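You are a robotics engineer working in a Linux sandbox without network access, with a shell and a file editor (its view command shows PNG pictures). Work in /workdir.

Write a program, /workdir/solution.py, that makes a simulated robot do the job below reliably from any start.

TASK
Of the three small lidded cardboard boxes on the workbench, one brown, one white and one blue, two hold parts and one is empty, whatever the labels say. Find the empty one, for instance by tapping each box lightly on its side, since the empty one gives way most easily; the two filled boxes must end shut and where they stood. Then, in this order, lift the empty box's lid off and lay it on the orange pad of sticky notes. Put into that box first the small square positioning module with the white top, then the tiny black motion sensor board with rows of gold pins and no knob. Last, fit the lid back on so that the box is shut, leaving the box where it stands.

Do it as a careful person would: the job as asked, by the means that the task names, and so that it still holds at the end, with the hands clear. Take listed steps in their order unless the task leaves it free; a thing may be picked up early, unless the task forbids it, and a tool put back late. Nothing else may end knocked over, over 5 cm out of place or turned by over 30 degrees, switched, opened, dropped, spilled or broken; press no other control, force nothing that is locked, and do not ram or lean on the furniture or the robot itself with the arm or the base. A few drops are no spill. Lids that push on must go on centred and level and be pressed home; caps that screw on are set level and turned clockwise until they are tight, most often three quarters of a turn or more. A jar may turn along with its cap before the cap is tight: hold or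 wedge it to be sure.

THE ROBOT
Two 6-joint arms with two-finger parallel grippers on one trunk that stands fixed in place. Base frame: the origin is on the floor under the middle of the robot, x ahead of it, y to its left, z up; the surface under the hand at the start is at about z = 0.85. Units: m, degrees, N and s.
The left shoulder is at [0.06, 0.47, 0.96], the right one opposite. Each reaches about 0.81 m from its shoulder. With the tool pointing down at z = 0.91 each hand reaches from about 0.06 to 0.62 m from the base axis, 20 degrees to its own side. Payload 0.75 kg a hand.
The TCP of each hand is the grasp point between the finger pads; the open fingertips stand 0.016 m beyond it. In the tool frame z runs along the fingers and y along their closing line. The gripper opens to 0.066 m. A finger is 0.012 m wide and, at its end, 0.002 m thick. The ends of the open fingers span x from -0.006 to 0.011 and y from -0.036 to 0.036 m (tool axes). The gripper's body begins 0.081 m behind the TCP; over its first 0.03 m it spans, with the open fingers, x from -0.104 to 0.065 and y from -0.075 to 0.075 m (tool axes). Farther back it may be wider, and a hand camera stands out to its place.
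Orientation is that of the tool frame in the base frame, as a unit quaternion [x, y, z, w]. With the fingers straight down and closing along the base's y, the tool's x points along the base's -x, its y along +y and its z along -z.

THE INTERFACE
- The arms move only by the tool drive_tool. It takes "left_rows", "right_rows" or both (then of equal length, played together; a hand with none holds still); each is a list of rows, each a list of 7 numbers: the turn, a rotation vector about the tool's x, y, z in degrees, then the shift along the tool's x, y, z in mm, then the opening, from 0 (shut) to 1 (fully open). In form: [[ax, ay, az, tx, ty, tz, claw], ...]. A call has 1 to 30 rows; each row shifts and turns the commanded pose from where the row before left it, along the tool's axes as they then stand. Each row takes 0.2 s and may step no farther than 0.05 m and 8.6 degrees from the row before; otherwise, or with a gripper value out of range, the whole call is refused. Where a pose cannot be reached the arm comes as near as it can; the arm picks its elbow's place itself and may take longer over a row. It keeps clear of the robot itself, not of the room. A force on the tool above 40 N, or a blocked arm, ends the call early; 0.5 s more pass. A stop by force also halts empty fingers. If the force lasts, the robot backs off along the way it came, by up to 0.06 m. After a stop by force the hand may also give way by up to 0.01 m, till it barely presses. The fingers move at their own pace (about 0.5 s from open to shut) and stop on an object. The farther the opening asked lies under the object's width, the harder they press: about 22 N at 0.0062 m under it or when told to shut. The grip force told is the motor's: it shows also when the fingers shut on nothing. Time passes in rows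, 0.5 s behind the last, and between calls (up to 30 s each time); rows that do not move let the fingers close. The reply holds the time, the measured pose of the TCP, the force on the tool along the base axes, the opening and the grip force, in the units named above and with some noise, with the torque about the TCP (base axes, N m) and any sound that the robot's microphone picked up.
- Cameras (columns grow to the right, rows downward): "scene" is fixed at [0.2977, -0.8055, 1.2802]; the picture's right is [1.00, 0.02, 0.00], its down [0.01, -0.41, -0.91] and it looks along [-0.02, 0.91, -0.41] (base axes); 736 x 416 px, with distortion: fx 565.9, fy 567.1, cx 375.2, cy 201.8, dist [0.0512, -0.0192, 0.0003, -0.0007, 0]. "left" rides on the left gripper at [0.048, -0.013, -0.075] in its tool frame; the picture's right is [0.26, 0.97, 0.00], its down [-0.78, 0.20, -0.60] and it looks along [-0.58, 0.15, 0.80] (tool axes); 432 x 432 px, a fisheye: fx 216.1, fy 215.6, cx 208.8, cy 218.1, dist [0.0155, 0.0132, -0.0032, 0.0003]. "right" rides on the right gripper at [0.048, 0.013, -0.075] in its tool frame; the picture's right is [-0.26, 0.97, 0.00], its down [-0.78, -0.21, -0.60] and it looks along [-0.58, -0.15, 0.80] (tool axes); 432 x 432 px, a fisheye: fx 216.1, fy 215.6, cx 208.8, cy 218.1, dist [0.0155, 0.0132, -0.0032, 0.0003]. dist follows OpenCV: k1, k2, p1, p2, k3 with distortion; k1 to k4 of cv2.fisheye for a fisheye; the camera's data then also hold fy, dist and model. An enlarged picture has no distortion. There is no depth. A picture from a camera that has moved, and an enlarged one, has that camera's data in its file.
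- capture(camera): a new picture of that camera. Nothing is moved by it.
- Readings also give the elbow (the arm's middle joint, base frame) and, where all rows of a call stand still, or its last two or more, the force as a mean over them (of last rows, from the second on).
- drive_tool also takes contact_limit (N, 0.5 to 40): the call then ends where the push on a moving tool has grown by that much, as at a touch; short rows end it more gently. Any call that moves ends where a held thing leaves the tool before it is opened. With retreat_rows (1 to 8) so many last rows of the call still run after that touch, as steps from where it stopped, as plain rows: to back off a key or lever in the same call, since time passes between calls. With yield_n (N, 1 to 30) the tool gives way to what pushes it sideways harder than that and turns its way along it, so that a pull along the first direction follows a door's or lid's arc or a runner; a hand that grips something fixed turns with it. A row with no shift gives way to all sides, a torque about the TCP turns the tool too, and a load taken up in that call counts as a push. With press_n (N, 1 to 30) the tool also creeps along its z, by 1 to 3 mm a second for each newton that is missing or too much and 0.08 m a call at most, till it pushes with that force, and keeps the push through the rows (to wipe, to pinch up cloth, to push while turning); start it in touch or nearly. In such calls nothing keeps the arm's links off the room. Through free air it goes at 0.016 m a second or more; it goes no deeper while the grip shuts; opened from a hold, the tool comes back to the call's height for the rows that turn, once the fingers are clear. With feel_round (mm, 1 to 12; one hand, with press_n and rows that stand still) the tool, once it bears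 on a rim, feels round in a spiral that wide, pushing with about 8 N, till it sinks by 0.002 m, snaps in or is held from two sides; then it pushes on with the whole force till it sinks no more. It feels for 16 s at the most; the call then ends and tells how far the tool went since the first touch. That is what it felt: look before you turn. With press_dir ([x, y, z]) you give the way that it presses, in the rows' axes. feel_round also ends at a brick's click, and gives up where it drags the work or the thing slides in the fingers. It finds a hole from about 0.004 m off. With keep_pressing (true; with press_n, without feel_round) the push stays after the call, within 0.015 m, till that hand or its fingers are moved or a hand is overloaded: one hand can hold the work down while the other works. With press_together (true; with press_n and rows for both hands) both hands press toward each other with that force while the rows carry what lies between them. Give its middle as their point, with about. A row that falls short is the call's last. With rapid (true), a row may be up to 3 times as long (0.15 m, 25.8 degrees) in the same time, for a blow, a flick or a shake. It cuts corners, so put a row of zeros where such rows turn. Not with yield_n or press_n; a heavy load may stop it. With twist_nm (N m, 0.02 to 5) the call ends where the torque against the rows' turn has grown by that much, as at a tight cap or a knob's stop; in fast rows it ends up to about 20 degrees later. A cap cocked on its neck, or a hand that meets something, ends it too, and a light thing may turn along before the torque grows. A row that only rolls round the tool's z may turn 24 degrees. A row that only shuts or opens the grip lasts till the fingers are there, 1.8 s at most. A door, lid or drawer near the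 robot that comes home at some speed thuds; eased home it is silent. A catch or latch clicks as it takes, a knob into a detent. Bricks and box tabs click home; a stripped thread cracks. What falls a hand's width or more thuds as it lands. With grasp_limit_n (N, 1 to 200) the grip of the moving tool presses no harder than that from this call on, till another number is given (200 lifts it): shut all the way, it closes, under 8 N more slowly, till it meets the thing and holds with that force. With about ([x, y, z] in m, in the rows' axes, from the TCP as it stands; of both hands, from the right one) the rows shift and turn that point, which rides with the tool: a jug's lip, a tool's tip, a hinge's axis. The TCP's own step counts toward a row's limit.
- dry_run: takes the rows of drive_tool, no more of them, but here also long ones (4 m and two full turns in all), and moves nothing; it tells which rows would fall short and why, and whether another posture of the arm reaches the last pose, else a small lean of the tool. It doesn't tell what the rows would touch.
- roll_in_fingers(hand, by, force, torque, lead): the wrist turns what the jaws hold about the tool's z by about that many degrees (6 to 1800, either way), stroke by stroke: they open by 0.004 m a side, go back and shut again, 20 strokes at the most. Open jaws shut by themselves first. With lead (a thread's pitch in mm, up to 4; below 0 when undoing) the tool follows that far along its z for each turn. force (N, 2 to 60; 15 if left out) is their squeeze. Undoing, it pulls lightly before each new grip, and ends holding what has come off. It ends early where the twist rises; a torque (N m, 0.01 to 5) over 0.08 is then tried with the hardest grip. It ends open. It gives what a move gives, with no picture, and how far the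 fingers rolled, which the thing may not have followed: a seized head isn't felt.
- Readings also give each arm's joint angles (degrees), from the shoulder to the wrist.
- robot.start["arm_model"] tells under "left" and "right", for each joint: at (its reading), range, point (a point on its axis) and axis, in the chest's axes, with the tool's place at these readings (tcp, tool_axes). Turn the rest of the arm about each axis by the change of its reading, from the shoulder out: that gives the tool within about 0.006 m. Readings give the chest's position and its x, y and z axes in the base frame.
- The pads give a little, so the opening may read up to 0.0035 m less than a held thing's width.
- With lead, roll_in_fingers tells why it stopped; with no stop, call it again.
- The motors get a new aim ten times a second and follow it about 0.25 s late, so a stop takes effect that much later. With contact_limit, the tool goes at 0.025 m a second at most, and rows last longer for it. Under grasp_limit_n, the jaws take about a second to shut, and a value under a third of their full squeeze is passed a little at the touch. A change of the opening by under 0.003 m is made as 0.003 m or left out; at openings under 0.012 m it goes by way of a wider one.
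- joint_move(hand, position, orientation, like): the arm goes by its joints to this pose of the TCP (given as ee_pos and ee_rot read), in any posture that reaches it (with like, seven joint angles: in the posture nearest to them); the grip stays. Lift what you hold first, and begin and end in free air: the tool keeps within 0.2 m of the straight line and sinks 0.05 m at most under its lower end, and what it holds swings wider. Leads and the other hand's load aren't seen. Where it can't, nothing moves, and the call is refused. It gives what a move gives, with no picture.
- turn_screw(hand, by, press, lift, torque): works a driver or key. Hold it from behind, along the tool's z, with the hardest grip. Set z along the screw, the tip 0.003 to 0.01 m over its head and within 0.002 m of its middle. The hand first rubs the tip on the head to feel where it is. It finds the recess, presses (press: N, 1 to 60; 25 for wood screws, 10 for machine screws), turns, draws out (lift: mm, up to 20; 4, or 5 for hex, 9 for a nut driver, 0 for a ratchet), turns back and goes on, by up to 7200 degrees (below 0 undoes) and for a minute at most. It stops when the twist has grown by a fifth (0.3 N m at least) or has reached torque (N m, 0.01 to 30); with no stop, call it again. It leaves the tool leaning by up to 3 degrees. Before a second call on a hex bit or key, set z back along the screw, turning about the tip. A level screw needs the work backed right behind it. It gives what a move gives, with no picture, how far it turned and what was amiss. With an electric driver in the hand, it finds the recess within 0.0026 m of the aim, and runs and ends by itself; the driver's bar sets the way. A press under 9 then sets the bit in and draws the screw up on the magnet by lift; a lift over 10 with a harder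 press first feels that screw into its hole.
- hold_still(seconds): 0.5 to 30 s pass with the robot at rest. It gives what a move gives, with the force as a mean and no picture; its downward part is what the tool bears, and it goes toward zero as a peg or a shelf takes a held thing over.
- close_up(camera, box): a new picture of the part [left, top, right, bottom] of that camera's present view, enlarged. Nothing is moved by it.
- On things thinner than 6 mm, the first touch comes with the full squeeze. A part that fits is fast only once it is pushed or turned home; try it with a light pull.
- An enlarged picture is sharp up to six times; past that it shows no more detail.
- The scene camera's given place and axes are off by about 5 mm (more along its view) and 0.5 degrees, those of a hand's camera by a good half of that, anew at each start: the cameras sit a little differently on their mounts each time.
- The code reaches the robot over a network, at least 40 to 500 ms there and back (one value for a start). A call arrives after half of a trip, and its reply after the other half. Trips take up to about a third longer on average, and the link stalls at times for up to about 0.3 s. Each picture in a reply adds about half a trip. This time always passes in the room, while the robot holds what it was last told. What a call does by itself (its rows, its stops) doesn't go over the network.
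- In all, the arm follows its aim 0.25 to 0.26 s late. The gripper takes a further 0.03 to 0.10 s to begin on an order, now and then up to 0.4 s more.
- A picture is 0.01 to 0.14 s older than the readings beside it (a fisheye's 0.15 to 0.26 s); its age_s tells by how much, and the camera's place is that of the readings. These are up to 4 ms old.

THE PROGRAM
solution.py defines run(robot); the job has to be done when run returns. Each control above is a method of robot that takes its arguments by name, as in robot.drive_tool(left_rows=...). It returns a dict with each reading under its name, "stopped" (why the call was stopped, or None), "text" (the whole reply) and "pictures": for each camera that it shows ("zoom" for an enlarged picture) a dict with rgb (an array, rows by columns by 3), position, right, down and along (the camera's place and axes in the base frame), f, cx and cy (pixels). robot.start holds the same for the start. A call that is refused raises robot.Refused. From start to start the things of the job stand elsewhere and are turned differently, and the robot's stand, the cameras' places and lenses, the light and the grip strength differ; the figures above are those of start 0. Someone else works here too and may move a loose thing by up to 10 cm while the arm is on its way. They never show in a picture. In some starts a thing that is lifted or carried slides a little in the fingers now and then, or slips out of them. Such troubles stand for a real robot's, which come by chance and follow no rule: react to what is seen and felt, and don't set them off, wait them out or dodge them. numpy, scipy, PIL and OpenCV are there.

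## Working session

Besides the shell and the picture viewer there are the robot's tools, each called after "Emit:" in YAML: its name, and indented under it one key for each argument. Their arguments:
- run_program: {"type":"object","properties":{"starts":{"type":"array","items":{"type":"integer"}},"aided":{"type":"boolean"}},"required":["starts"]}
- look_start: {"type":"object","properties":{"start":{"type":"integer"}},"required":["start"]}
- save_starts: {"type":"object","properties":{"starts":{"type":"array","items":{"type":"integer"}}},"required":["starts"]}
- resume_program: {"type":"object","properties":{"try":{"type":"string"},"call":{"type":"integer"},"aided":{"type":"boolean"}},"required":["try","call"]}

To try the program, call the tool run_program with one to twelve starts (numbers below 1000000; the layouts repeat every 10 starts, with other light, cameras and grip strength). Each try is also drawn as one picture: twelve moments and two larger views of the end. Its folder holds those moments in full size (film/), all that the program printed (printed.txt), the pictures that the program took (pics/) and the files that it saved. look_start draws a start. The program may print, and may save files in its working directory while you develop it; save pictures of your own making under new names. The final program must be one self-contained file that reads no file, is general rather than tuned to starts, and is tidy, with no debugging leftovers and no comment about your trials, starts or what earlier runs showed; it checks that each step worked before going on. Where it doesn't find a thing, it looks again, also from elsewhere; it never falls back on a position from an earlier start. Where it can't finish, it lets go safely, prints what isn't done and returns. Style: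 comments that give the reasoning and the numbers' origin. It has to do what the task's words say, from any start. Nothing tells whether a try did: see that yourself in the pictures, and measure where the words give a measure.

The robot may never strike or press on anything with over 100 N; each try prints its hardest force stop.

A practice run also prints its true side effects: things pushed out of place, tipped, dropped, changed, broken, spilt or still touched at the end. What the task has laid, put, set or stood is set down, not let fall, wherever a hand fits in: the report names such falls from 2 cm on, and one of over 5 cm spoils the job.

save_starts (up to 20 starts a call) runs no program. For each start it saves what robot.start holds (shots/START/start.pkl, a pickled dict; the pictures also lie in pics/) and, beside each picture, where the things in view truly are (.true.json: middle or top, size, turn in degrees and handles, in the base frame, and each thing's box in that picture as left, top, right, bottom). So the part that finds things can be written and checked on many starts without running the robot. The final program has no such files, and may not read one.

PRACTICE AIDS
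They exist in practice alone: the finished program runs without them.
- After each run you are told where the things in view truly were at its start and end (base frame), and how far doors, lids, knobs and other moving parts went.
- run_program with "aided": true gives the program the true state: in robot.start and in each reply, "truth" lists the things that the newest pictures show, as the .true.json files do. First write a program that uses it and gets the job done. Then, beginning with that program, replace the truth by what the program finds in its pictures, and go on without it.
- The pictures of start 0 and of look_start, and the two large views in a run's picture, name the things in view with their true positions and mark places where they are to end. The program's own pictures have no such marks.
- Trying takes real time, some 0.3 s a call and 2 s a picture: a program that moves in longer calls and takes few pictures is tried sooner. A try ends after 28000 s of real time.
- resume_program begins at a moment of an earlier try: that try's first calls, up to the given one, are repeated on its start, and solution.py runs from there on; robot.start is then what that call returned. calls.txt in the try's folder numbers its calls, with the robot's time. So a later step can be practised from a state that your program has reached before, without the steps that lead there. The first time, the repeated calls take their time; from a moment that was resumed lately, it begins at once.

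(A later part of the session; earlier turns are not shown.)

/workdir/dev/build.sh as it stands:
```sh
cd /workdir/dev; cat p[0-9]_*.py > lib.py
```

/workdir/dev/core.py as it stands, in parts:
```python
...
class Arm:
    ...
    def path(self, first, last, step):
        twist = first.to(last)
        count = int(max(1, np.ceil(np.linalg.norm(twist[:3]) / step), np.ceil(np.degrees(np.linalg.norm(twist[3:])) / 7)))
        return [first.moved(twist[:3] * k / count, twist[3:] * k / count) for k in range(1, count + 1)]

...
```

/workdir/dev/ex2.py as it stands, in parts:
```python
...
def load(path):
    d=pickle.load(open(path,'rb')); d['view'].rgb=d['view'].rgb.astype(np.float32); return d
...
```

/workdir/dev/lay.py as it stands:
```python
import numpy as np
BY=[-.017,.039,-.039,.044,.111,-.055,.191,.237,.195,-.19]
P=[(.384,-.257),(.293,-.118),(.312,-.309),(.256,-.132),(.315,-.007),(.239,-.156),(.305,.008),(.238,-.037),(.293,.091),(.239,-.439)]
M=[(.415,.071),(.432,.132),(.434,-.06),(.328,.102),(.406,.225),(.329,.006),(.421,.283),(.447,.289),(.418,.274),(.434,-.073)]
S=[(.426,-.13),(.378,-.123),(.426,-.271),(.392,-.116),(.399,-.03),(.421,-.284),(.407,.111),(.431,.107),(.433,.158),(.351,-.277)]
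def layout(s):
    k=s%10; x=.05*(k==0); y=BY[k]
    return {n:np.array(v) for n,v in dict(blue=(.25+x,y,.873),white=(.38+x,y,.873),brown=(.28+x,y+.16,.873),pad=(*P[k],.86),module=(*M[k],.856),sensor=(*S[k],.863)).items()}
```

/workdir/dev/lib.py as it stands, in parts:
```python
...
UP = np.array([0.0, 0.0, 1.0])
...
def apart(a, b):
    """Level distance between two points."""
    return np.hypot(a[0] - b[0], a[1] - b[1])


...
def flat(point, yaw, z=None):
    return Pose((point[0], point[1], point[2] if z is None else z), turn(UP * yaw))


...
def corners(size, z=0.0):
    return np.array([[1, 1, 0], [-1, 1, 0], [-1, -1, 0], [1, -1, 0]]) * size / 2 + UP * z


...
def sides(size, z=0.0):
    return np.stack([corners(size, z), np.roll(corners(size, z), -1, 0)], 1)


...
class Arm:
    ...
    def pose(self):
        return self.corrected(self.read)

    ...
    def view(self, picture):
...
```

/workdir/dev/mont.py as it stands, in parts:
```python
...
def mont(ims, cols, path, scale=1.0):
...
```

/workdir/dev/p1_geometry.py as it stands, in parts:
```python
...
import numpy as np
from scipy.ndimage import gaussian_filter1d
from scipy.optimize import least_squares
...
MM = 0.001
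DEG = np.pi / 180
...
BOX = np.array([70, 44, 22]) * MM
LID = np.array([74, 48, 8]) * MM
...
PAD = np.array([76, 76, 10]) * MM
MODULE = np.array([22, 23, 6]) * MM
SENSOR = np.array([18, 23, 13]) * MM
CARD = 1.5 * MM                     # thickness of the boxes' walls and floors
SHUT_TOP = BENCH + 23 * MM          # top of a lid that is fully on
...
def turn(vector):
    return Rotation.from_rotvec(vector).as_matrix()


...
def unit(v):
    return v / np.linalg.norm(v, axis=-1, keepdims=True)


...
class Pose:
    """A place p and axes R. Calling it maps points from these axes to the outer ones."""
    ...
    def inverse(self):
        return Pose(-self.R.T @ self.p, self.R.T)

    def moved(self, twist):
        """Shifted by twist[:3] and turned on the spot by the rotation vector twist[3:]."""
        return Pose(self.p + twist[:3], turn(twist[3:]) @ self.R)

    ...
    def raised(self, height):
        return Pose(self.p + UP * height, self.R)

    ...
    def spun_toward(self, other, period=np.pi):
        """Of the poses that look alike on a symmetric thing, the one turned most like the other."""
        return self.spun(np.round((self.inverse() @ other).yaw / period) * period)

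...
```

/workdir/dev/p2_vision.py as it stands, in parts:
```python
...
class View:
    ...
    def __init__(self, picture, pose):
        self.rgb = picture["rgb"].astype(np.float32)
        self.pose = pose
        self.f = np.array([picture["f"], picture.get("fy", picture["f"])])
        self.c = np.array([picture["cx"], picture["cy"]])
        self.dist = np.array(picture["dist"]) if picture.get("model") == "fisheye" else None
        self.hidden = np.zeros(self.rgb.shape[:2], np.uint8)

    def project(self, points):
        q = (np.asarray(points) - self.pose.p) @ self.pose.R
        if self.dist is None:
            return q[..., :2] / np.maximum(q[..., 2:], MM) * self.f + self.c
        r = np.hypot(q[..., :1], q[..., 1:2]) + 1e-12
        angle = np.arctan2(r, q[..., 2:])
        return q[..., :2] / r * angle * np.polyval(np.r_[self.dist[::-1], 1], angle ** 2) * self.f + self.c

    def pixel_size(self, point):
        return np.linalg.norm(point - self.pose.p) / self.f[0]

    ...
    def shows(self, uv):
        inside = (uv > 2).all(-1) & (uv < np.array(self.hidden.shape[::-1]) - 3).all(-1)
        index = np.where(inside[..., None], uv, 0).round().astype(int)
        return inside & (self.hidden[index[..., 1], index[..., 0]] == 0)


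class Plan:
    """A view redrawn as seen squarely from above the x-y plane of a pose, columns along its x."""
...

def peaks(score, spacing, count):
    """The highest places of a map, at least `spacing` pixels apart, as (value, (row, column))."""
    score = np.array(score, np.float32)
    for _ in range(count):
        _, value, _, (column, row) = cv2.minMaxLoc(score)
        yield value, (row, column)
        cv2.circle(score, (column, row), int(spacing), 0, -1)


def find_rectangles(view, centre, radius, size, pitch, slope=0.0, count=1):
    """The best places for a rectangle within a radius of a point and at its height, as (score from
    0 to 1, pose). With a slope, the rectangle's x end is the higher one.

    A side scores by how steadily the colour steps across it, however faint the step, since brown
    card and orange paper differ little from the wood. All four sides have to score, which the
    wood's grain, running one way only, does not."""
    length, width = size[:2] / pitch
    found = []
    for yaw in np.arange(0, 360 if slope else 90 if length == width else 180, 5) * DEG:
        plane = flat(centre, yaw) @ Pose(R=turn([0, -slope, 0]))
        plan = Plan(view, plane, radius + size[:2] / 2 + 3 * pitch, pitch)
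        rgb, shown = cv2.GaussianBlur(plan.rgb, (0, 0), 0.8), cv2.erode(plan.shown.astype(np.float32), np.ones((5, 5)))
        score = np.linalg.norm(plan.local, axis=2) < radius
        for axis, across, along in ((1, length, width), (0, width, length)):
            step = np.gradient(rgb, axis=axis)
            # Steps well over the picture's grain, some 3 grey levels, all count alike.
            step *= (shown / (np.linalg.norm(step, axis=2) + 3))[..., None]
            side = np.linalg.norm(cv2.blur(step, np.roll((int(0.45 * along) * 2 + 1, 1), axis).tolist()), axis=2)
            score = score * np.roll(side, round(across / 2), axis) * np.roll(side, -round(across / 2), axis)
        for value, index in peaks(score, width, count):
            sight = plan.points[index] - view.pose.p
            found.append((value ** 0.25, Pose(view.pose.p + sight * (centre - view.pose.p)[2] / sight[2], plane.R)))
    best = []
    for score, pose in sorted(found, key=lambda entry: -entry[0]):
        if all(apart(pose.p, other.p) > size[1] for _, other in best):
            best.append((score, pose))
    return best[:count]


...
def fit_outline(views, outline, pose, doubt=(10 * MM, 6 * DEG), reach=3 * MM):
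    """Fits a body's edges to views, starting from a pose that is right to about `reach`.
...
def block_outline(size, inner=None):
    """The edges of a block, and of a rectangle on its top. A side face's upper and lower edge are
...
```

```bash
cd /workdir
cat > dev/t6.py <<'EOF'
import sys,glob; sys.path.insert(0,'/workdir/dev')
from ex2 import *; from mont import mont
ims=[]
for pat,half in(('sensor_survey*',.025),('sensor1',.02),('survey_*',.025),('sensor_wide2',.025),('module1',.02)):
  for s in(0,1,2,3,4,5,8,9):
    c=layout(s)['module' if 'mod' in pat else 'sensor']*[1,1,0]+UP*.857
    vs=[load(f)['view'] for f in glob.glob(f'runs/014_start{s}/{pat}.pkl')]
    v=min(vs,key=lambda v:apart(v.pose.p,c)+(0 if v.shows(v.project(c[None]))[0] else 1))
    ims.append(Plan(v,flat(c,0),half,half/85).rgb[::-1,:,::-1].astype(np.uint8))
mont(ims,8,'dev/m1.png')
EOF
python3 dev/t6.py
```

```text
(no output)
```

View /workdir/dev/m1.png

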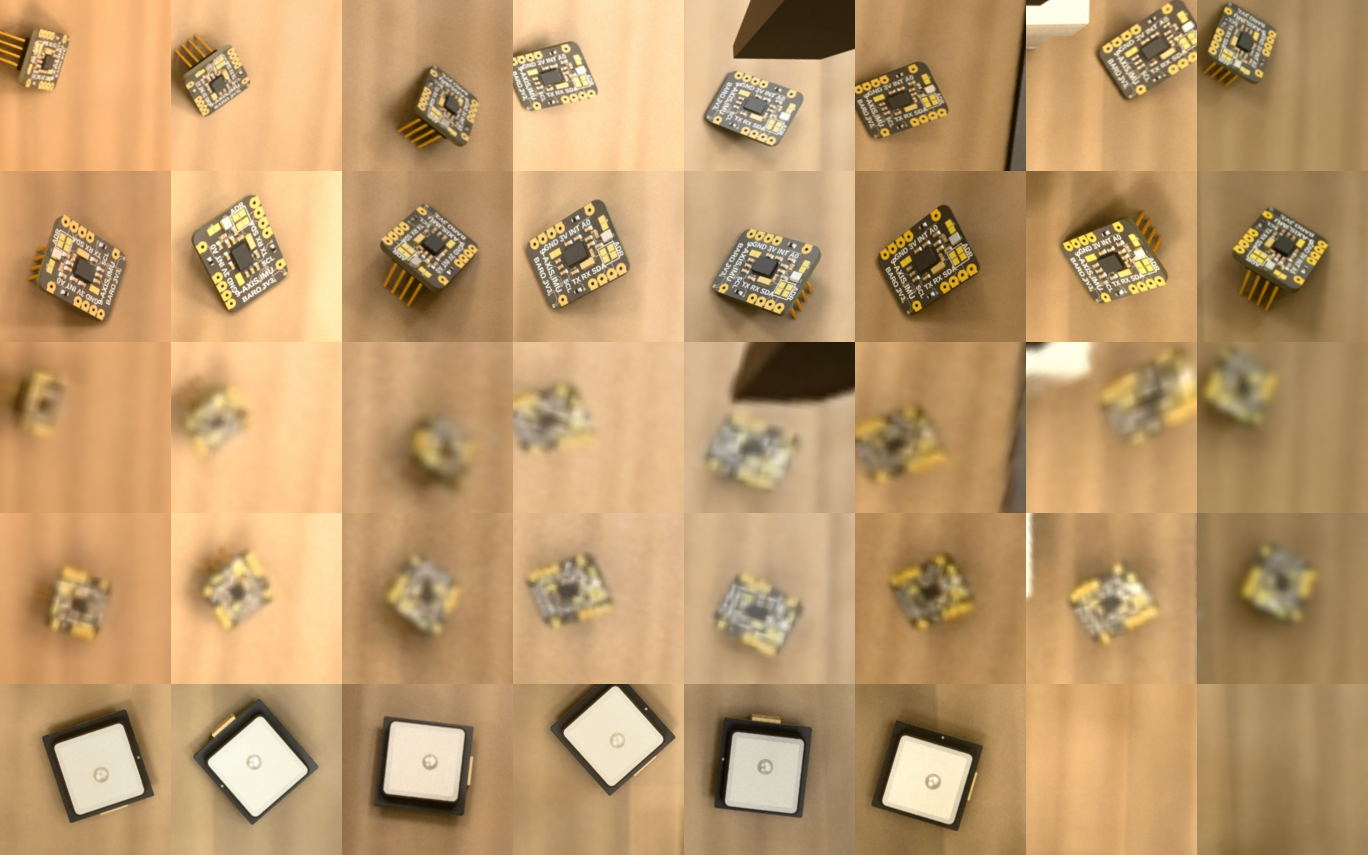

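```bash
cd /workdir && python3 - <<'EOF'
s=open('/workdir/dev/p1_geometry.py').read()
s=s.replace('''MODULE = np.array([22, 23, 6]) * MM
SENSOR = np.array([18, 23, 13]) * MM
''','''MODULE = np.array([22, 22, 6]) * MM
MODULE_TOP = np.array([17.6, 17.6, 0]) * MM
SENSOR = np.array([22, 18, 7]) * MM     # its board slopes up along x onto the pins; 7 mm is its middle
SENSOR_SLOPE = 33 * DEG
''').replace("from scipy.ndimage import gaussian_filter1d","from scipy.ndimage import gaussian_filter1d, map_coordinates")
open('/workdir/dev/p1_geometry.py','w').write(s)
s=open('/workdir/dev/p2_vision.py').read()
s=s.replace('''        self.hidden = np.zeros(self.rgb.shape[:2], np.uint8)
''','''        self.hidden = np.zeros(self.rgb.shape[:2], np.uint8)
        if self.dist is not None:       # a fisheye's picture is black from about 1.1 rad off its axis
            self.hidden = cv2.circle(self.hidden + 1, self.c.astype(int).tolist(), int(1.1 * self.f[0]), 0, -1)
''')
s=s.replace('''def peaks(score, spacing, count):''','''def onto_height(view, point, height):
    """Where the line of sight through a point is at a given height."""
    sight = point - view.pose.p
    return view.pose.p + sight * (height - view.pose.p[2]) / sight[2]


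def peaks(score, spacing, count):''')
s=s.replace('''        for value, index in peaks(score, width, count):
            sight = plan.points[index] - view.pose.p
            found.append((value ** 0.25, Pose(view.pose.p + sight * (centre - view.pose.p)[2] / sight[2], plane.R)))
''','''        found += [(value ** 0.25, Pose(onto_height(view, plan.points[index], centre[2]), plane.R))
                  for value, index in peaks(score, width, count)]
''')
open('/workdir/dev/p2_vision.py','w').write(s)
EOF
cat > dev/p4_find.py <<'EOF'
# ---------------------------------------------------------------- recognising things

DBG = []

def colours(view, pose, outer, inner=(0, 0)):
    """The colours seen on a face, within one centred rectangle and outside another (in mm)."""
    plan = Plan(view, pose, np.array(outer) * MM / 2, 0.5 * MM)
    return plan.rgb[plan.shown & (abs(plan.local) >= np.array(inner) * MM / 2).any(-1)] + 1


def fit_block(view, point, radius, size, inner=None):
    """Searches around a point for a level block and fits it. Returns its pose and the fit's quality."""
    pose = find_rectangles(view, point, radius, size, size[0] / 70)[0][1]
    pose, quality = fit_outline([view], block_outline(size, inner), pose)
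    return pose, quality


def lid_colour(view, pose):
    """The colour of the lid at this pose, or None if there is no white label with a line of print."""
    print_, paper, card = (colours(view, pose, *area) for area in (((24, 5),), ((50, 26), (99, 13)), ((69, 43), (58, 34))))
    if min(len(print_), len(paper), len(card)) < 100:
        return None
    white = np.median(paper, 0)
    DBG.append((np.percentile(print_.mean(1), 15) / white.mean(), np.percentile(paper.mean(1), 3) / white.mean(), np.log(white[0]/white[2])))
    if np.percentile(print_.mean(1), 15) > 0.8 * white.mean() or np.percentile(paper.mean(1), 3) < 0.8 * white.mean():
        return None
    red, _, blue = np.log(np.median(card, 0) / white)     # against the label, so the light's colour drops out
    DBG[-1] += (red - blue,)
    return "blue" if red - blue < -0.25 else "brown" if red - blue > 0.2 else "white"


def clutter(view, box):
    """Map of an open box's floor: the points of it that can be seen past the walls, in the box's
    axes, and whether there is sharp detail at each, which bare card does not have."""
    floor = box.raised(CARD - BOX[2])
    plan = Plan(view, floor, BOX[:2] / 2 - 2 * CARD, 0.5 * MM)
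    eye = box.inverse()(view.pose.p)
    at_rim = eye[:2] + (plan.local - eye[:2]) * eye[2] / (eye[2] + BOX[2] - CARD)
    seen = plan.shown & (abs(at_rim) < BOX[:2] / 2 - 2.5 * CARD).all(-1)
    tone = np.log(cv2.GaussianBlur(plan.rgb, (0, 0), 1) + 20)
    detail = np.linalg.norm(np.gradient(tone, axis=(0, 1)), axis=0).max(2) > 0.06
    return plan.local[seen], detail[seen]


def see_module(view, point, radius):
    """A white square with a dark rim."""
    pose = find_rectangles(view, point, radius, MODULE_TOP, 0.5 * MM)[0][1]
    pose, quality = fit_outline([view], block_outline(MODULE_TOP), pose, (20 * MM, 3 * DEG), 1.2 * MM)
    top, rim = colours(view, pose, (15, 15), (9, 9)), colours(view, pose, (19, 19), (18.2, 18.2))
    if quality < 0.7 or min(len(top), len(rim)) < 20:
        return None
    DBG.append((quality, np.median(rim) / np.percentile(top.mean(1), 5)))
    return pose if np.median(rim) < 0.55 * np.percentile(top.mean(1), 5) else None


def sensor_pattern():
    """The gold on the sensor's board at half a millimetre a pixel, from its pads' middles and
    sizes in mm: five along either side, and four patches that tell its ends apart."""
    pads = [(side * x, -side * 7.7, 2.1, 2.5) for side in (-1, 1) for x in (8.4, 5.9, 3.35, 0.8, -7.4)]
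    pads += [(7.8, -3.3, 3.3, 2.8), (9.5, 3.55, 1.7, 2.7), (-4.4, 3.05, 2.8, 1.7), (2.4, -2.9, 3.0, 1.2)]
    x, y = np.meshgrid(np.arange(-100, 101) / 10, np.arange(-80, 81) / 10)
    gold = sum((abs(x - a) < length / 2) & (abs(y - b) < width / 2) for a, b, length, width in pads)
    return cv2.GaussianBlur(gold.astype(np.float32), (0, 0), 5)[::5, ::5], np.dstack([x, y, 0 * x])[::5, ::5] * MM


def see_sensor(view, point, radius):
    """Matches the pattern of gold, as green less blue, on the sloping board."""
    pattern, points = sensor_pattern()
    best = []
    for yaw in np.arange(0, 360, 8) * DEG:
        plane = flat(point, yaw) @ Pose(R=turn([0, -SENSOR_SLOPE, 0]))
        plan = Plan(view, plane, radius + SENSOR[:2] / 2, 0.5 * MM)
        gold = cv2.GaussianBlur(plan.rgb[..., 1] - plan.rgb[..., 2], (0, 0), 1)
        _, score, _, (column, row) = cv2.minMaxLoc(cv2.matchTemplate(gold, pattern, cv2.TM_CCOEFF_NORMED))
        middle = plan.points[row + len(pattern) // 2, column + len(pattern.T) // 2]
        best.append((score, Pose(onto_height(view, middle, point[2]), plane.R)))
    gold = cv2.GaussianBlur(view.rgb[..., 1] - view.rgb[..., 2], (0, 0), 0.4 * MM / view.pixel_size(point))
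    wanted = unit(pattern.ravel() - pattern.mean())

    def refined(start):
        def misfit(twist):
            u, v = view.project(start.moved(twist)(points.reshape(-1, 3))).T
            seen = map_coordinates(gold, [v, u], output=float, order=1, mode="nearest")
            return np.r_[unit(seen - seen.mean() + 1e-6) - wanted, 0.3 * twist[3:5]]

        result = least_squares(misfit, np.zeros(6), x_scale=np.repeat([MM, 3 * DEG], 3), max_nfev=30)
        return 1 - result.cost, start.moved(result.x)      # half the squared distance of unit vectors

    score, pose = max((refined(pose) for _, pose in sorted(best, key=lambda entry: -entry[0])[:3]), key=lambda entry: entry[0])
    DBG.append((max(b[0] for b in best), score, np.degrees(pose.tilt)))
    return flat(pose.p, pose.yaw) if score > 0.7 else None


def small_things(view, centre, radius, count):
    """Points where something about 2 cm wide stands out from its ground, those on the commonest
    ground, the wood, first. Differences in brightness alone, as of shadows and knots, count less."""
    pitch = 1.5 * MM
    plan = Plan(view, flat(centre, 0), radius, pitch)
    ground = np.log(cv2.medianBlur(plan.rgb.astype(np.uint8), 31) + 20.0)
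    change = np.log(plan.rgb + 20) - ground
    odd = np.minimum(np.linalg.norm(change - 0.7 * change.mean(2, keepdims=True), axis=2), 0.25) * plan.shown
    score = cv2.GaussianBlur(odd, (0, 0), 6 * MM / pitch) - cv2.GaussianBlur(odd, (0, 0), 14 * MM / pitch)
    wooden = ground[..., 0] - ground[..., 2] > 0.25
    score *= np.where(wooden, 1, 0.3) * (np.linalg.norm(plan.local, axis=2) < radius) * plan.shown
    return [(value, plan.points[index]) for value, index in peaks(score, 25 * MM / pitch, count)]


EOF
sh dev/build.sh; cat > dev/t7.py <<'EOF'
import sys,glob,time; sys.path.insert(0,'/workdir/dev')
from ex2 import *; import lib
np.set_printoptions(precision=2)
def rng(a): a=np.array(a,float); return f'n{len(a)} min {a.min(0)} med {np.median(a,0)} max {a.max(0)}'
S=(0,1,2,3,4,5,7,8,9)
for name in('blue','brown','white'):
    o=[];c=[]
    for s in S:
        for k in('far','near','held'):
            for f in glob.glob(f'runs/014_start{s}/{name}_{k}.pkl'):
                d=load(f); lib.DBG.clear(); col=lid_colour(d['view'],d['p'])
                q=fit_outline([d['view']],block_outline(LID),d['p'])[1]
                if col!=name: print('BAD',f,col,lib.DBG)
                else: o.append(lib.DBG[-1]+(q,))
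        for f in glob.glob(f'runs/014_start{s}/{name}_open.pkl'):
            d=load(f); v=d['view']; p,q=fit_block(v,d['p'].p,.015,BOX,BOX-2*CARD); e=d['p'].inverse()@p.spun_toward(d['p'])
            far,near=(load(f.replace('open',k)) for k in('far','near'))
            # yaw error from the two looks
            pts,det=clutter(v,p); lib.DBG.clear(); col=lid_colour(v,p)
            r=d['p'].p-v.read.p; yaw=(d['p'].yaw+np.pi/4)%(np.pi/2)-np.pi/4
            res=turn(-UP*yaw)@(p.p-v.read.p)-r
            c.append([q,*res*1000,np.degrees(p.tilt),len(pts)/(129*77),det.mean(),col is not None])
    print(name,'lid',rng(o)); print('   box',rng(c))
for name,fn,h in(('sensor',see_sensor,.857),('module',see_module,.856)):
  for pat in('_survey*','0','1'):
    o=[]; t=time.time()
    for s in S:
        for f in glob.glob(f'runs/014_start{s}/{name}{pat}.pkl'):
            d=load(f); lib.DBG.clear(); p=fn(d['view'],d['c']*[1,1,0]+UP*h,.028)
            if p is None: print('  none',f[14:],np.array(lib.DBG))
            else: o.append(lib.DBG[-1]+((p.p[2]-h)*1000,))
    print(name,pat,rng(o),round((time.time()-t)/len(o),1)); print('      dz',np.array(o)[:,-1])
for s in S:
  out=[]
  for f in sorted(glob.glob(f'runs/014_start{s}/survey_*.pkl')):
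    v=load(f)['view']; L=layout(s); c=v.pose.p*[1,1,0]+[.05,0,.856]
    out.append(' '.join((lambda n:n[0].upper() if n in('module','sensor') and apart(L[n],p)<.03 else '-')(min(L,key=lambda n:apart(L[n],p)))+f'{sc*1000:.0f}' for sc,p in small_things(v,c,.2,5)))
  print(s,' | '.join(out))
EOF
python3 dev/t7.py
```

```text
blue lid n27 min [ 0.24  0.89  0.   -1.2   0.8 ] med [ 0.34  0.98  0.1  -0.92  1.  ] max [ 0.44  1.    0.22 -0.74  1.  ]
   box n9 min [ 0.58 -7.17 -1.71 -1.65  0.33  0.86  0.48  0.  ] med [ 1.    0.18 -0.15 -0.89  0.67  0.88  0.6   0.  ] max [ 1.    0.91  0.83 -0.42  3.08  0.9   0.62  0.  ]
brown lid n27 min [0.28 0.93 0.   0.47 0.71] med [0.37 0.98 0.08 0.62 1.  ] max [0.48 1.   0.27 0.83 1.  ]
   box n8 min [ 0.59 -0.94 -1.55 -1.38  0.34  0.79  0.39  0.  ] med [ 0.82  0.53  0.22 -0.22  1.5   0.86  0.42  0.  ] max [1.   2.53 2.49 4.6  7.51 0.9  0.45 0.  ]
white lid n24 min [ 0.24  0.91 -0.    0.    0.8 ] med [0.34 0.98 0.11 0.04 0.96] max [0.46 1.   0.22 0.07 1.  ]
   box n8 min [ 0.81 -1.22 -1.6  -3.03  0.18  0.83  0.    0.  ] med [ 1.    0.44 -0.31 -1.55  0.7   0.89  0.    0.  ] max [1.   1.78 1.25 0.56 3.6  0.9  0.03 0.  ]
sensor _survey* n10 min [ 0.61  0.87 26.56 -6.38] med [ 0.9   0.93 33.78 -0.31] max [ 0.93  0.95 41.35  8.92] 0.2
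      dz [-4.42 -0.2   1.22 -5.21  4.   -6.38 -4.32  1.25  8.92 -0.42]
sensor 0 n8 min [ 0.84  0.92 31.89 -4.3 ] med [ 0.9   0.93 33.75 -0.56] max [ 0.94  0.95 38.09  2.01] 0.2
      dz [-1.75  2.01  1.32 -0.16 -0.96 -4.3   0.19 -1.29]
sensor 1 n8 min [ 0.86  0.93 31.6  -5.09] med [ 0.89  0.94 33.29 -0.9 ] max [ 0.93  0.95 37.57  0.87] 0.2
      dz [-2.19  0.87  0.67 -0.75 -1.06 -5.09 -0.37 -1.57]
  none 1/module_surveyleft1.pkl [[1.   0.58]]
  none 4/module_surveyleft0.pkl []
module _survey* n8 min [ 1.    0.22 -3.57] med [1.   0.39 3.86] max [1.   0.46 8.13] 0.1
      dz [ 4.92 -0.77  5.43  8.13  5.2   2.8  -1.27 -3.57]
module 0 n8 min [ 1.    0.18 -2.69] med [ 1.    0.23 -0.75] max [1.   0.31 2.06] 0.1
      dz [-2.69 -1.32  2.06 -1.26 -1.73  1.61 -0.24  1.57]
  none 8/module1.pkl []
  none 9/module1.pkl []
module 1 n6 min [ 1.    0.17 -2.12] med [ 1.    0.24 -1.51] max [1.   0.25 1.19] 0.2
      dz [-2.12 -1.44  1.19 -1.58 -2.12  0.74]
0 -99 -82 -76 -74 -69 | M122 -93 -83 -79 -75 | S101 -95 -91 -87 -85 | M124 S93 -89 -87 -81
1 -87 -73 -63 -59 -55 | M116 S107 -90 -80 -80 | -90 -86 S77 -76 -71 | -89 -88 S83 -80 -78
2 -98 -82 -78 -74 -71 | -104 -96 -85 -78 -77 | -89 S84 -78 -67 -63 | -100 M96 -83 -78 -77
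3 M123 -77 -73 -70 -54 | M123 S85 -84 -83 -80 | -94 -87 -87 -78 S64 | M122 -88 -87 -83 S76
4 -93 -79 -71 -71 -70 | M98 -83 -80 -79 -78 | -73 -67 -36 -34 -31 | -82 -79 -74 -68 S68
5 -101 -84 -79 -78 -75 | M121 -100 -99 -82 -79 | -85 -84 -81 S80 -74 | M121 -86 -86 -85 -80
7 M106 -98 -85 -81 -76 | -86 S77 -73 -71 -69 | -80 -52 -46 -33 -28 | -92 -72 -65 -56 -56
8 M121 -99 -89 -86 -84 | -98 -92 -77 -72 -71 | -98 -85 -81 -66 -64 | -95 -93 -78 -66 -64
9 -99 -74 -66 -60 -55 | -96 -78 -67 -61 -53 | -99 -87 -83 -83 -81 | M109 -96 -87 -84 -82
```

```bash
cd /workdir && python3 - <<'EOF'
s=open('/workdir/dev/p4_find.py').read()
a=s.index('def small_things')
s=s[:a]+'''def small_things(view, centre, radius, count):
    """Points where something about 2 cm wide differs from its ground: first of all by being greyer
    than the wood; with less weight by being brighter or darker, as on a mat or a lid."""
    pitch = 1.5 * MM
    plan = Plan(view, flat(centre, 0), radius, pitch)
    tone = np.log(plan.rgb + 20)
    orange, bright = tone[..., 0] - tone[..., 2], tone.mean(2)
    disc = cv2.getStructuringElement(cv2.MORPH_ELLIPSE, (23, 23))     # 35 mm: just too wide for a part
    odd = sum(weight * np.minimum(cv2.morphologyEx(image, kind, disc), 0.35) for weight, image, kind in (
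        (1, orange, cv2.MORPH_BLACKHAT), (0.3, bright, cv2.MORPH_TOPHAT), (0.3, bright, cv2.MORPH_BLACKHAT)))
    # Along every line through a blob it stands out; along an edge or a strip it does not.
    odd, reach = cv2.GaussianBlur(odd * plan.shown, (0, 0), 4 * MM / pitch), 20 * MM / pitch
    shifts = np.round([[reach * np.cos(a), reach * np.sin(a)] for a in np.arange(8) * np.pi / 8]).astype(int)
    score = odd - np.max([(np.roll(odd, s, (0, 1)) + np.roll(odd, -s, (0, 1))) / 2 for s in shifts], 0)
    score *= np.linalg.norm(plan.local, axis=2) < radius
    return [(value, plan.points[index]) for value, index in peaks(score, 25 * MM / pitch, count)]


'''
s=s.replace('''    pose = find_rectangles(view, point, radius, size, size[0] / 70)[0][1]
    pose, quality = fit_outline([view], block_outline(size, inner), pose)
    return pose, quality
''','''    pose = find_rectangles(view, point, radius, size, size[0] / 70)[0][1]
    pose, quality = fit_outline([view], block_outline(size, inner), pose)
    return pose, quality
''')
open('/workdir/dev/p4_find.py','w').write(s)
EOF
sh dev/build.sh; cat > dev/t8.py <<'EOF'
import sys,glob,time; sys.path.insert(0,'/workdir/dev')
from ex2 import *; import lib; from mont import mont
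S=(0,1,2,3,4,5,7,8,9)
for s in S:
  out=[]
  for f in sorted(glob.glob(f'runs/014_start{s}/survey_*.pkl')):
    v=load(f)['view']; L=layout(s); c=v.pose.p*[1,1,0]+[.05,0,.856]
    out.append(' '.join((lambda n:n[0].upper() if n in('module','sensor') and apart(L[n],p)<.03 else '-')(min(L,key=lambda n:apart(L[n],p)))+f'{sc*100:.0f}' for sc,p in small_things(v,c,.2,4)))
  print(s,' | '.join(out))
ims=[]
for f in sorted(glob.glob('runs/014_start?/*_open.pkl')):
    d=load(f); v=d['view']; p0=find_rectangles(v,d['p'].p,.015,BOX,.001)[0][1]; p,q=fit_outline([v],block_outline(BOX,BOX-2*CARD),p0)
    if q<.85:
        i=v.rgb[...,::-1].astype(np.uint8).copy()
        cv2.polylines(i,[v.project(p0(corners(BOX))).astype(np.int32)],True,(0,0,255))
        for g in block_outline(BOX,BOX-2*CARD)(p.inverse()(v.pose.p),.0003):
            for e in g: cv2.polylines(i,[v.project(p(e)).round().astype(np.int32)],False,(0,255,0))
        cv2.putText(i,f'{f[14:]} {q:.2f}',(3,14),0,.5,(0,0,255)); ims.append(i)
mont(ims[:4],4,'dev/m1.png',.9); print(len(ims))
EOF
python3 dev/t8.py
```

```text
0 -33 -22 -16 -15 | M37 -23 -19 -18 | S29 -19 -15 -14 | M34 -26 -17 -17
1 -15 -13 -11 M8 | M33 -21 -19 -19 | -21 -13 S11 -8 | -23 -21 -18 S18
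2 -20 -13 -11 -6 | -21 -21 -18 -18 | S15 -14 -12 -11 | -31 M29 -19 -17
3 M36 -15 -14 -13 | M36 -23 S22 -19 | -21 S16 -13 -12 | M37 S22 -21 -19
4 -23 -19 -19 -14 | M29 S28 -19 -17 | -13 -5 -5 -3 | S25 -23 -23 -19
5 -21 -16 -7 -5 | M35 -21 -21 -21 | S29 -23 -13 -10 | M35 -18 -17 -17
7 M27 -20 -19 -18 | -24 -24 S22 -20 | -12 -7 -7 -5 | -17 S17 -13 -7
8 M36 -26 -22 -19 | -20 S20 -20 -17 | -14 -14 -7 -6 | -21 -18 -10 -9
9 -13 -8 -6 -6 | -17 -16 -13 -12 | S28 -21 -20 -17 | M35 S31 -23 -22
6
```

View /workdir/dev/m1.png

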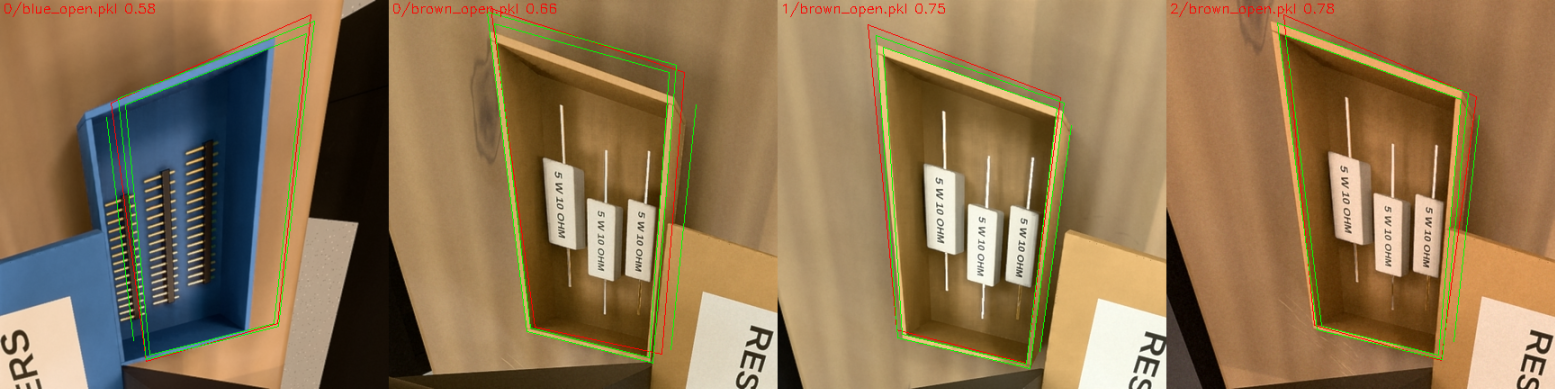

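```bash
cd /workdir && python3 - <<'EOF'
s=open('/workdir/dev/p2_vision.py').read()
s=s.replace('''            side = np.linalg.norm(cv2.blur(step, np.roll((int(0.45 * along) * 2 + 1, 1), axis).tolist()), axis=2)
''','''            line = np.roll((int(0.45 * along) * 2 + 1, 1), axis).tolist()
            side = np.linalg.norm(cv2.blur(step, line), axis=2) / np.maximum(cv2.blur(shown, line), 0.5)
''')
open('/workdir/dev/p2_vision.py','w').write(s)
EOF
sh dev/build.sh; cat > dev/t8.py <<'EOF'
import sys,glob,time; sys.path.insert(0,'/workdir/dev')
from ex2 import *; import lib; from mont import mont
np.set_printoptions(precision=2)
IN=BOX-2*CARD
def rim(eye,px): return [[a,b] for a,b in zip(sides(BOX),sides(IN))]
R={}
for f in sorted(glob.glob('runs/014_start?/*_open.pkl')):
    d=load(f); v=d['view']
    for key,size,pitch,ol,reach in(('in.6 full',IN,.0006,block_outline(BOX,IN),.001),('in.6 rim',IN,.0006,rim,.001),('in.6 rim3',IN,.0006,rim,.003),('in1 rim',IN,.001,rim,.001),('out.6 rim',BOX,.0006,rim,.001),('in.6 in',IN,.0006,block_outline(IN*[1,1,0]),.002)):
        p0=find_rectangles(v,d['p'].p,.015,size,pitch)[0][1]; p,q=fit_outline([v],ol,p0,reach=reach)
        r=d['p'].p-v.read.p; yaw=(d['p'].yaw+np.pi/4)%(np.pi/2)-np.pi/4
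        R.setdefault(key,[]).append([q,*(turn(-UP*yaw)@(p.p-v.read.p)-r)*1000,np.degrees(p.tilt)])
for k,a in R.items(): a=np.array(a); print(k,'q',np.sort(a[:,0])[:6],'mean',a[:,1:].mean(0),'max',abs(a[:,1:]).max(0))
EOF
python3 dev/t8.py
```

```text
in.6 full q [0.47 0.6  0.61 0.61 0.63 0.66] mean [ 1.17 -0.06  0.23  1.72] max [5.34 2.32 3.97 4.05]
in.6 rim q [0.49 0.61 0.63 0.64 0.65 0.69] mean [ 1.18 -0.02  0.31  1.63] max [5.28 2.29 3.82 4.31]
in.6 rim3 q [0.76 0.77 0.79 0.81 0.81 0.87] mean [ 0.47 -0.2  -0.73  0.9 ] max [3.06 2.09 2.48 3.16]
in1 rim q [0.46 0.74 0.77 0.79 0.79 0.81] mean [ 0.76 -0.22  0.18  1.9 ] max [4.05 2.99 2.87 4.16]
out.6 rim q [0.65 0.7  0.75 0.77 0.82 0.82] mean [ 0.69 -0.09 -1.05  0.96] max [3.24 1.8  2.02 4.14]
in.6 in q [0.82 0.84 0.84 0.88 0.93 0.94] mean [ 1.1  -0.07  0.55  2.  ] max [5.01 2.1  2.37 7.27]
```

```bash
cd /workdir && cat > dev/t9.py <<'EOF'
import sys,glob,time; sys.path.insert(0,'/workdir/dev')
from ex2 import *; import lib; from mont import mont
ims=[]
for f in ['0/brown','2/brown','1/brown','3/white','0/white','0/blue']:
    d=load(f'runs/014_start{f}_open.pkl'); v=d['view']
    yaw=(d['p'].yaw+np.pi/4)%(np.pi/2)-np.pi/4
    p=Pose(v.read.p+turn(UP*yaw)@(d['p'].p-v.read.p),d['p'].R)
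    pl=Plan(v,p,np.array([.042,.029]),.00017); i=pl.rgb[...,::-1].astype(np.uint8).copy(); i[~pl.shown]//=2
    c=np.array(i.shape[1::-1])//2
    for sz in(BOX,BOX-2*CARD):
        for q in corners(sz)[:,:2]: cv2.circle(i,(c+q/.00017).round().astype(int).tolist(),2,(0,0,255),-1)
    ims.append(i)
mont(ims,3,'dev/m1.png')
EOF
python3 dev/t9.py
```

```text
(no output)
```

View /workdir/dev/m1.png

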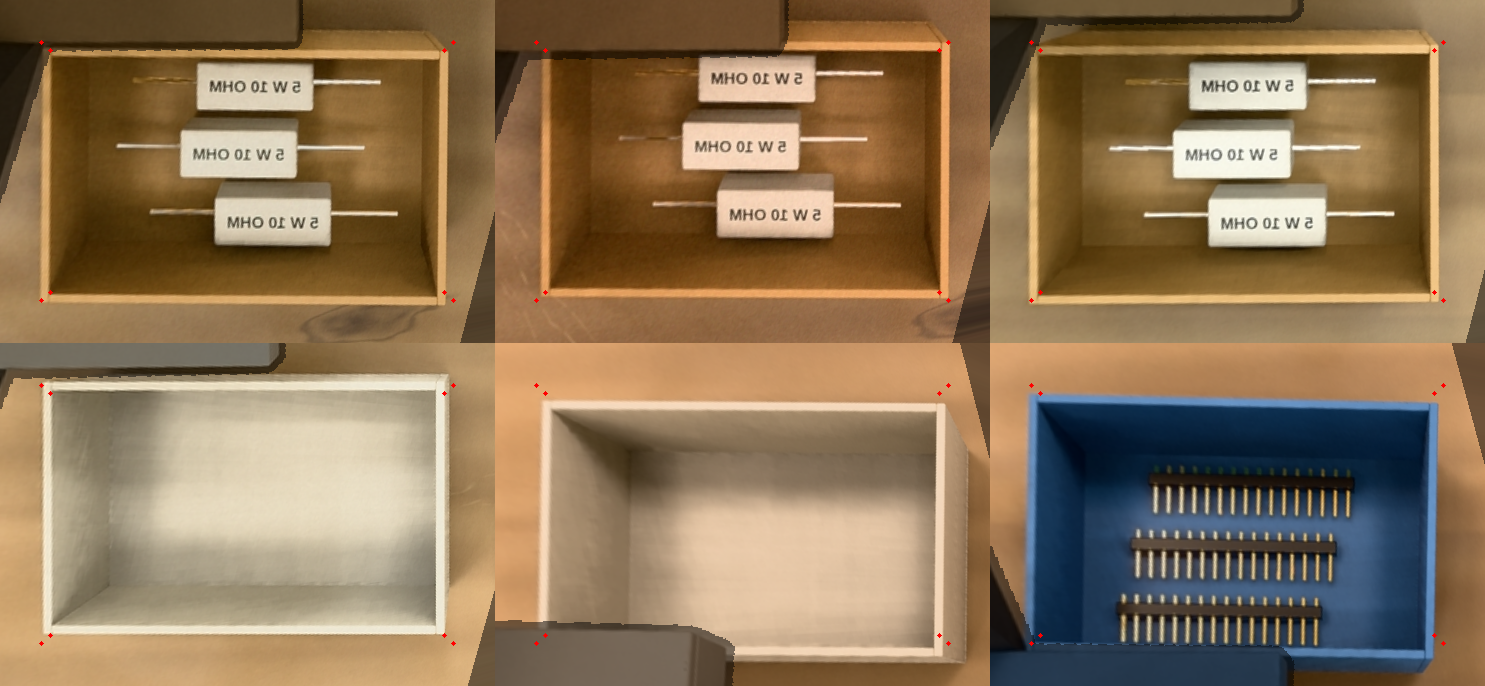

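```bash
cd /workdir; ls; ls dev; cat dev/build.sh; cat dev/p1_geometry.py
```

```text
dev
pics
runs
shots
solution.py
start0
__pycache__
a1.py
a2.py
a3.py
a4.py
a5.py
build.sh
core.py
e_peek.py
ex.py
ex2.py
lay.py
lib.py
m1.png
m2.png
mont.py
p1_geometry.py
p2_vision.py
p3_arm.py
p4_find.py
show.py
t1.py
t2.py
t3.py
t4.py
t5.py
t6.py
t7.py
t8.py
t9.py
x.py
cd /workdir/dev; cat p[0-9]_*.py > lib.py
import cv2
import numpy as np
from scipy.ndimage import gaussian_filter1d, map_coordinates
from scipy.optimize import least_squares
from scipy.spatial.transform import Rotation

MM = 0.001
DEG = np.pi / 180
UP = np.array([0.0, 0.0, 1.0])

# The things of the job: length, width and height. A thing's pose is that of the middle of its top.
BENCH = 0.85
BOX = np.array([70, 44, 22]) * MM
LID = np.array([74, 48, 8]) * MM
LABEL = np.array([54, 30, 0]) * MM
PAD = np.array([76, 76, 10]) * MM
MODULE = np.array([22, 22, 6]) * MM
MODULE_TOP = np.array([17.6, 17.6, 0]) * MM
SENSOR = np.array([22, 18, 7]) * MM     # its board slopes up along x onto the pins; 7 mm is its middle
SENSOR_SLOPE = 33 * DEG
CARD = 1.5 * MM                     # thickness of the boxes' walls and floors
SHUT_TOP = BENCH + 23 * MM          # top of a lid that is fully on


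class Trouble(Exception):
    """A step did not work out; the message says what was seen or felt."""


# ---------------------------------------------------------------- geometry

def turn(vector):
    return Rotation.from_rotvec(vector).as_matrix()


def turn_vector(matrix):
    return Rotation.from_matrix(matrix).as_rotvec()


def unit(v):
    return v / np.linalg.norm(v, axis=-1, keepdims=True)


def apart(a, b):
    """Level distance between two points."""
    return np.hypot(a[0] - b[0], a[1] - b[1])


class Pose:
    """A place p and axes R. Calling it maps points from these axes to the outer ones."""

    def __init__(self, p=(0, 0, 0), R=np.eye(3)):
        self.p, self.R = np.array(p, float), np.array(R, float)

    def __call__(self, points):
        return np.asarray(points) @ self.R.T + self.p

    def __matmul__(self, other):
        return Pose(self(other.p), self.R @ other.R)

    def inverse(self):
        return Pose(-self.R.T @ self.p, self.R.T)

    def moved(self, twist):
        """Shifted by twist[:3] and turned on the spot by the rotation vector twist[3:]."""
        return Pose(self.p + twist[:3], turn(twist[3:]) @ self.R)

    def to(self, other):
        """The twist that moves this pose to the other."""
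        return np.r_[other.p - self.p, turn_vector(other.R @ self.R.T)]

    def raised(self, height):
        return Pose(self.p + UP * height, self.R)

    def spun(self, angle):
        return Pose(self.p, self.R @ turn(UP * angle))

    def spun_toward(self, other, period=np.pi):
        """Of the poses that look alike on a symmetric thing, the one turned most like the other."""
        return self.spun(np.round((self.inverse() @ other).yaw / period) * period)

    @property
    def yaw(self):
        return np.arctan2(self.R[1, 0], self.R[0, 0])

    @property
    def tilt(self):
        return np.arccos(min(1.0, abs(self.R[2, 2])))


def flat(point, yaw, z=None):
    return Pose((point[0], point[1], point[2] if z is None else z), turn(UP * yaw))


def hand(point, heading, lean=0.0):
    """Fingers down at a point, the tool's x (the camera's side) toward the heading, and the
    wrist leaning that way about the closing line."""
    return Pose(point, turn(UP * heading) @ turn([0, lean, 0]) @ np.diag([1, -1, -1]))


def corners(size, z=0.0):
    return np.array([[1, 1, 0], [-1, 1, 0], [-1, -1, 0], [1, -1, 0]]) * size / 2 + UP * z


def block(size):
    return np.r_[corners(size), corners(size, -size[2])]


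def sides(size, z=0.0):
    return np.stack([corners(size, z), np.roll(corners(size, z), -1, 0)], 1)
```

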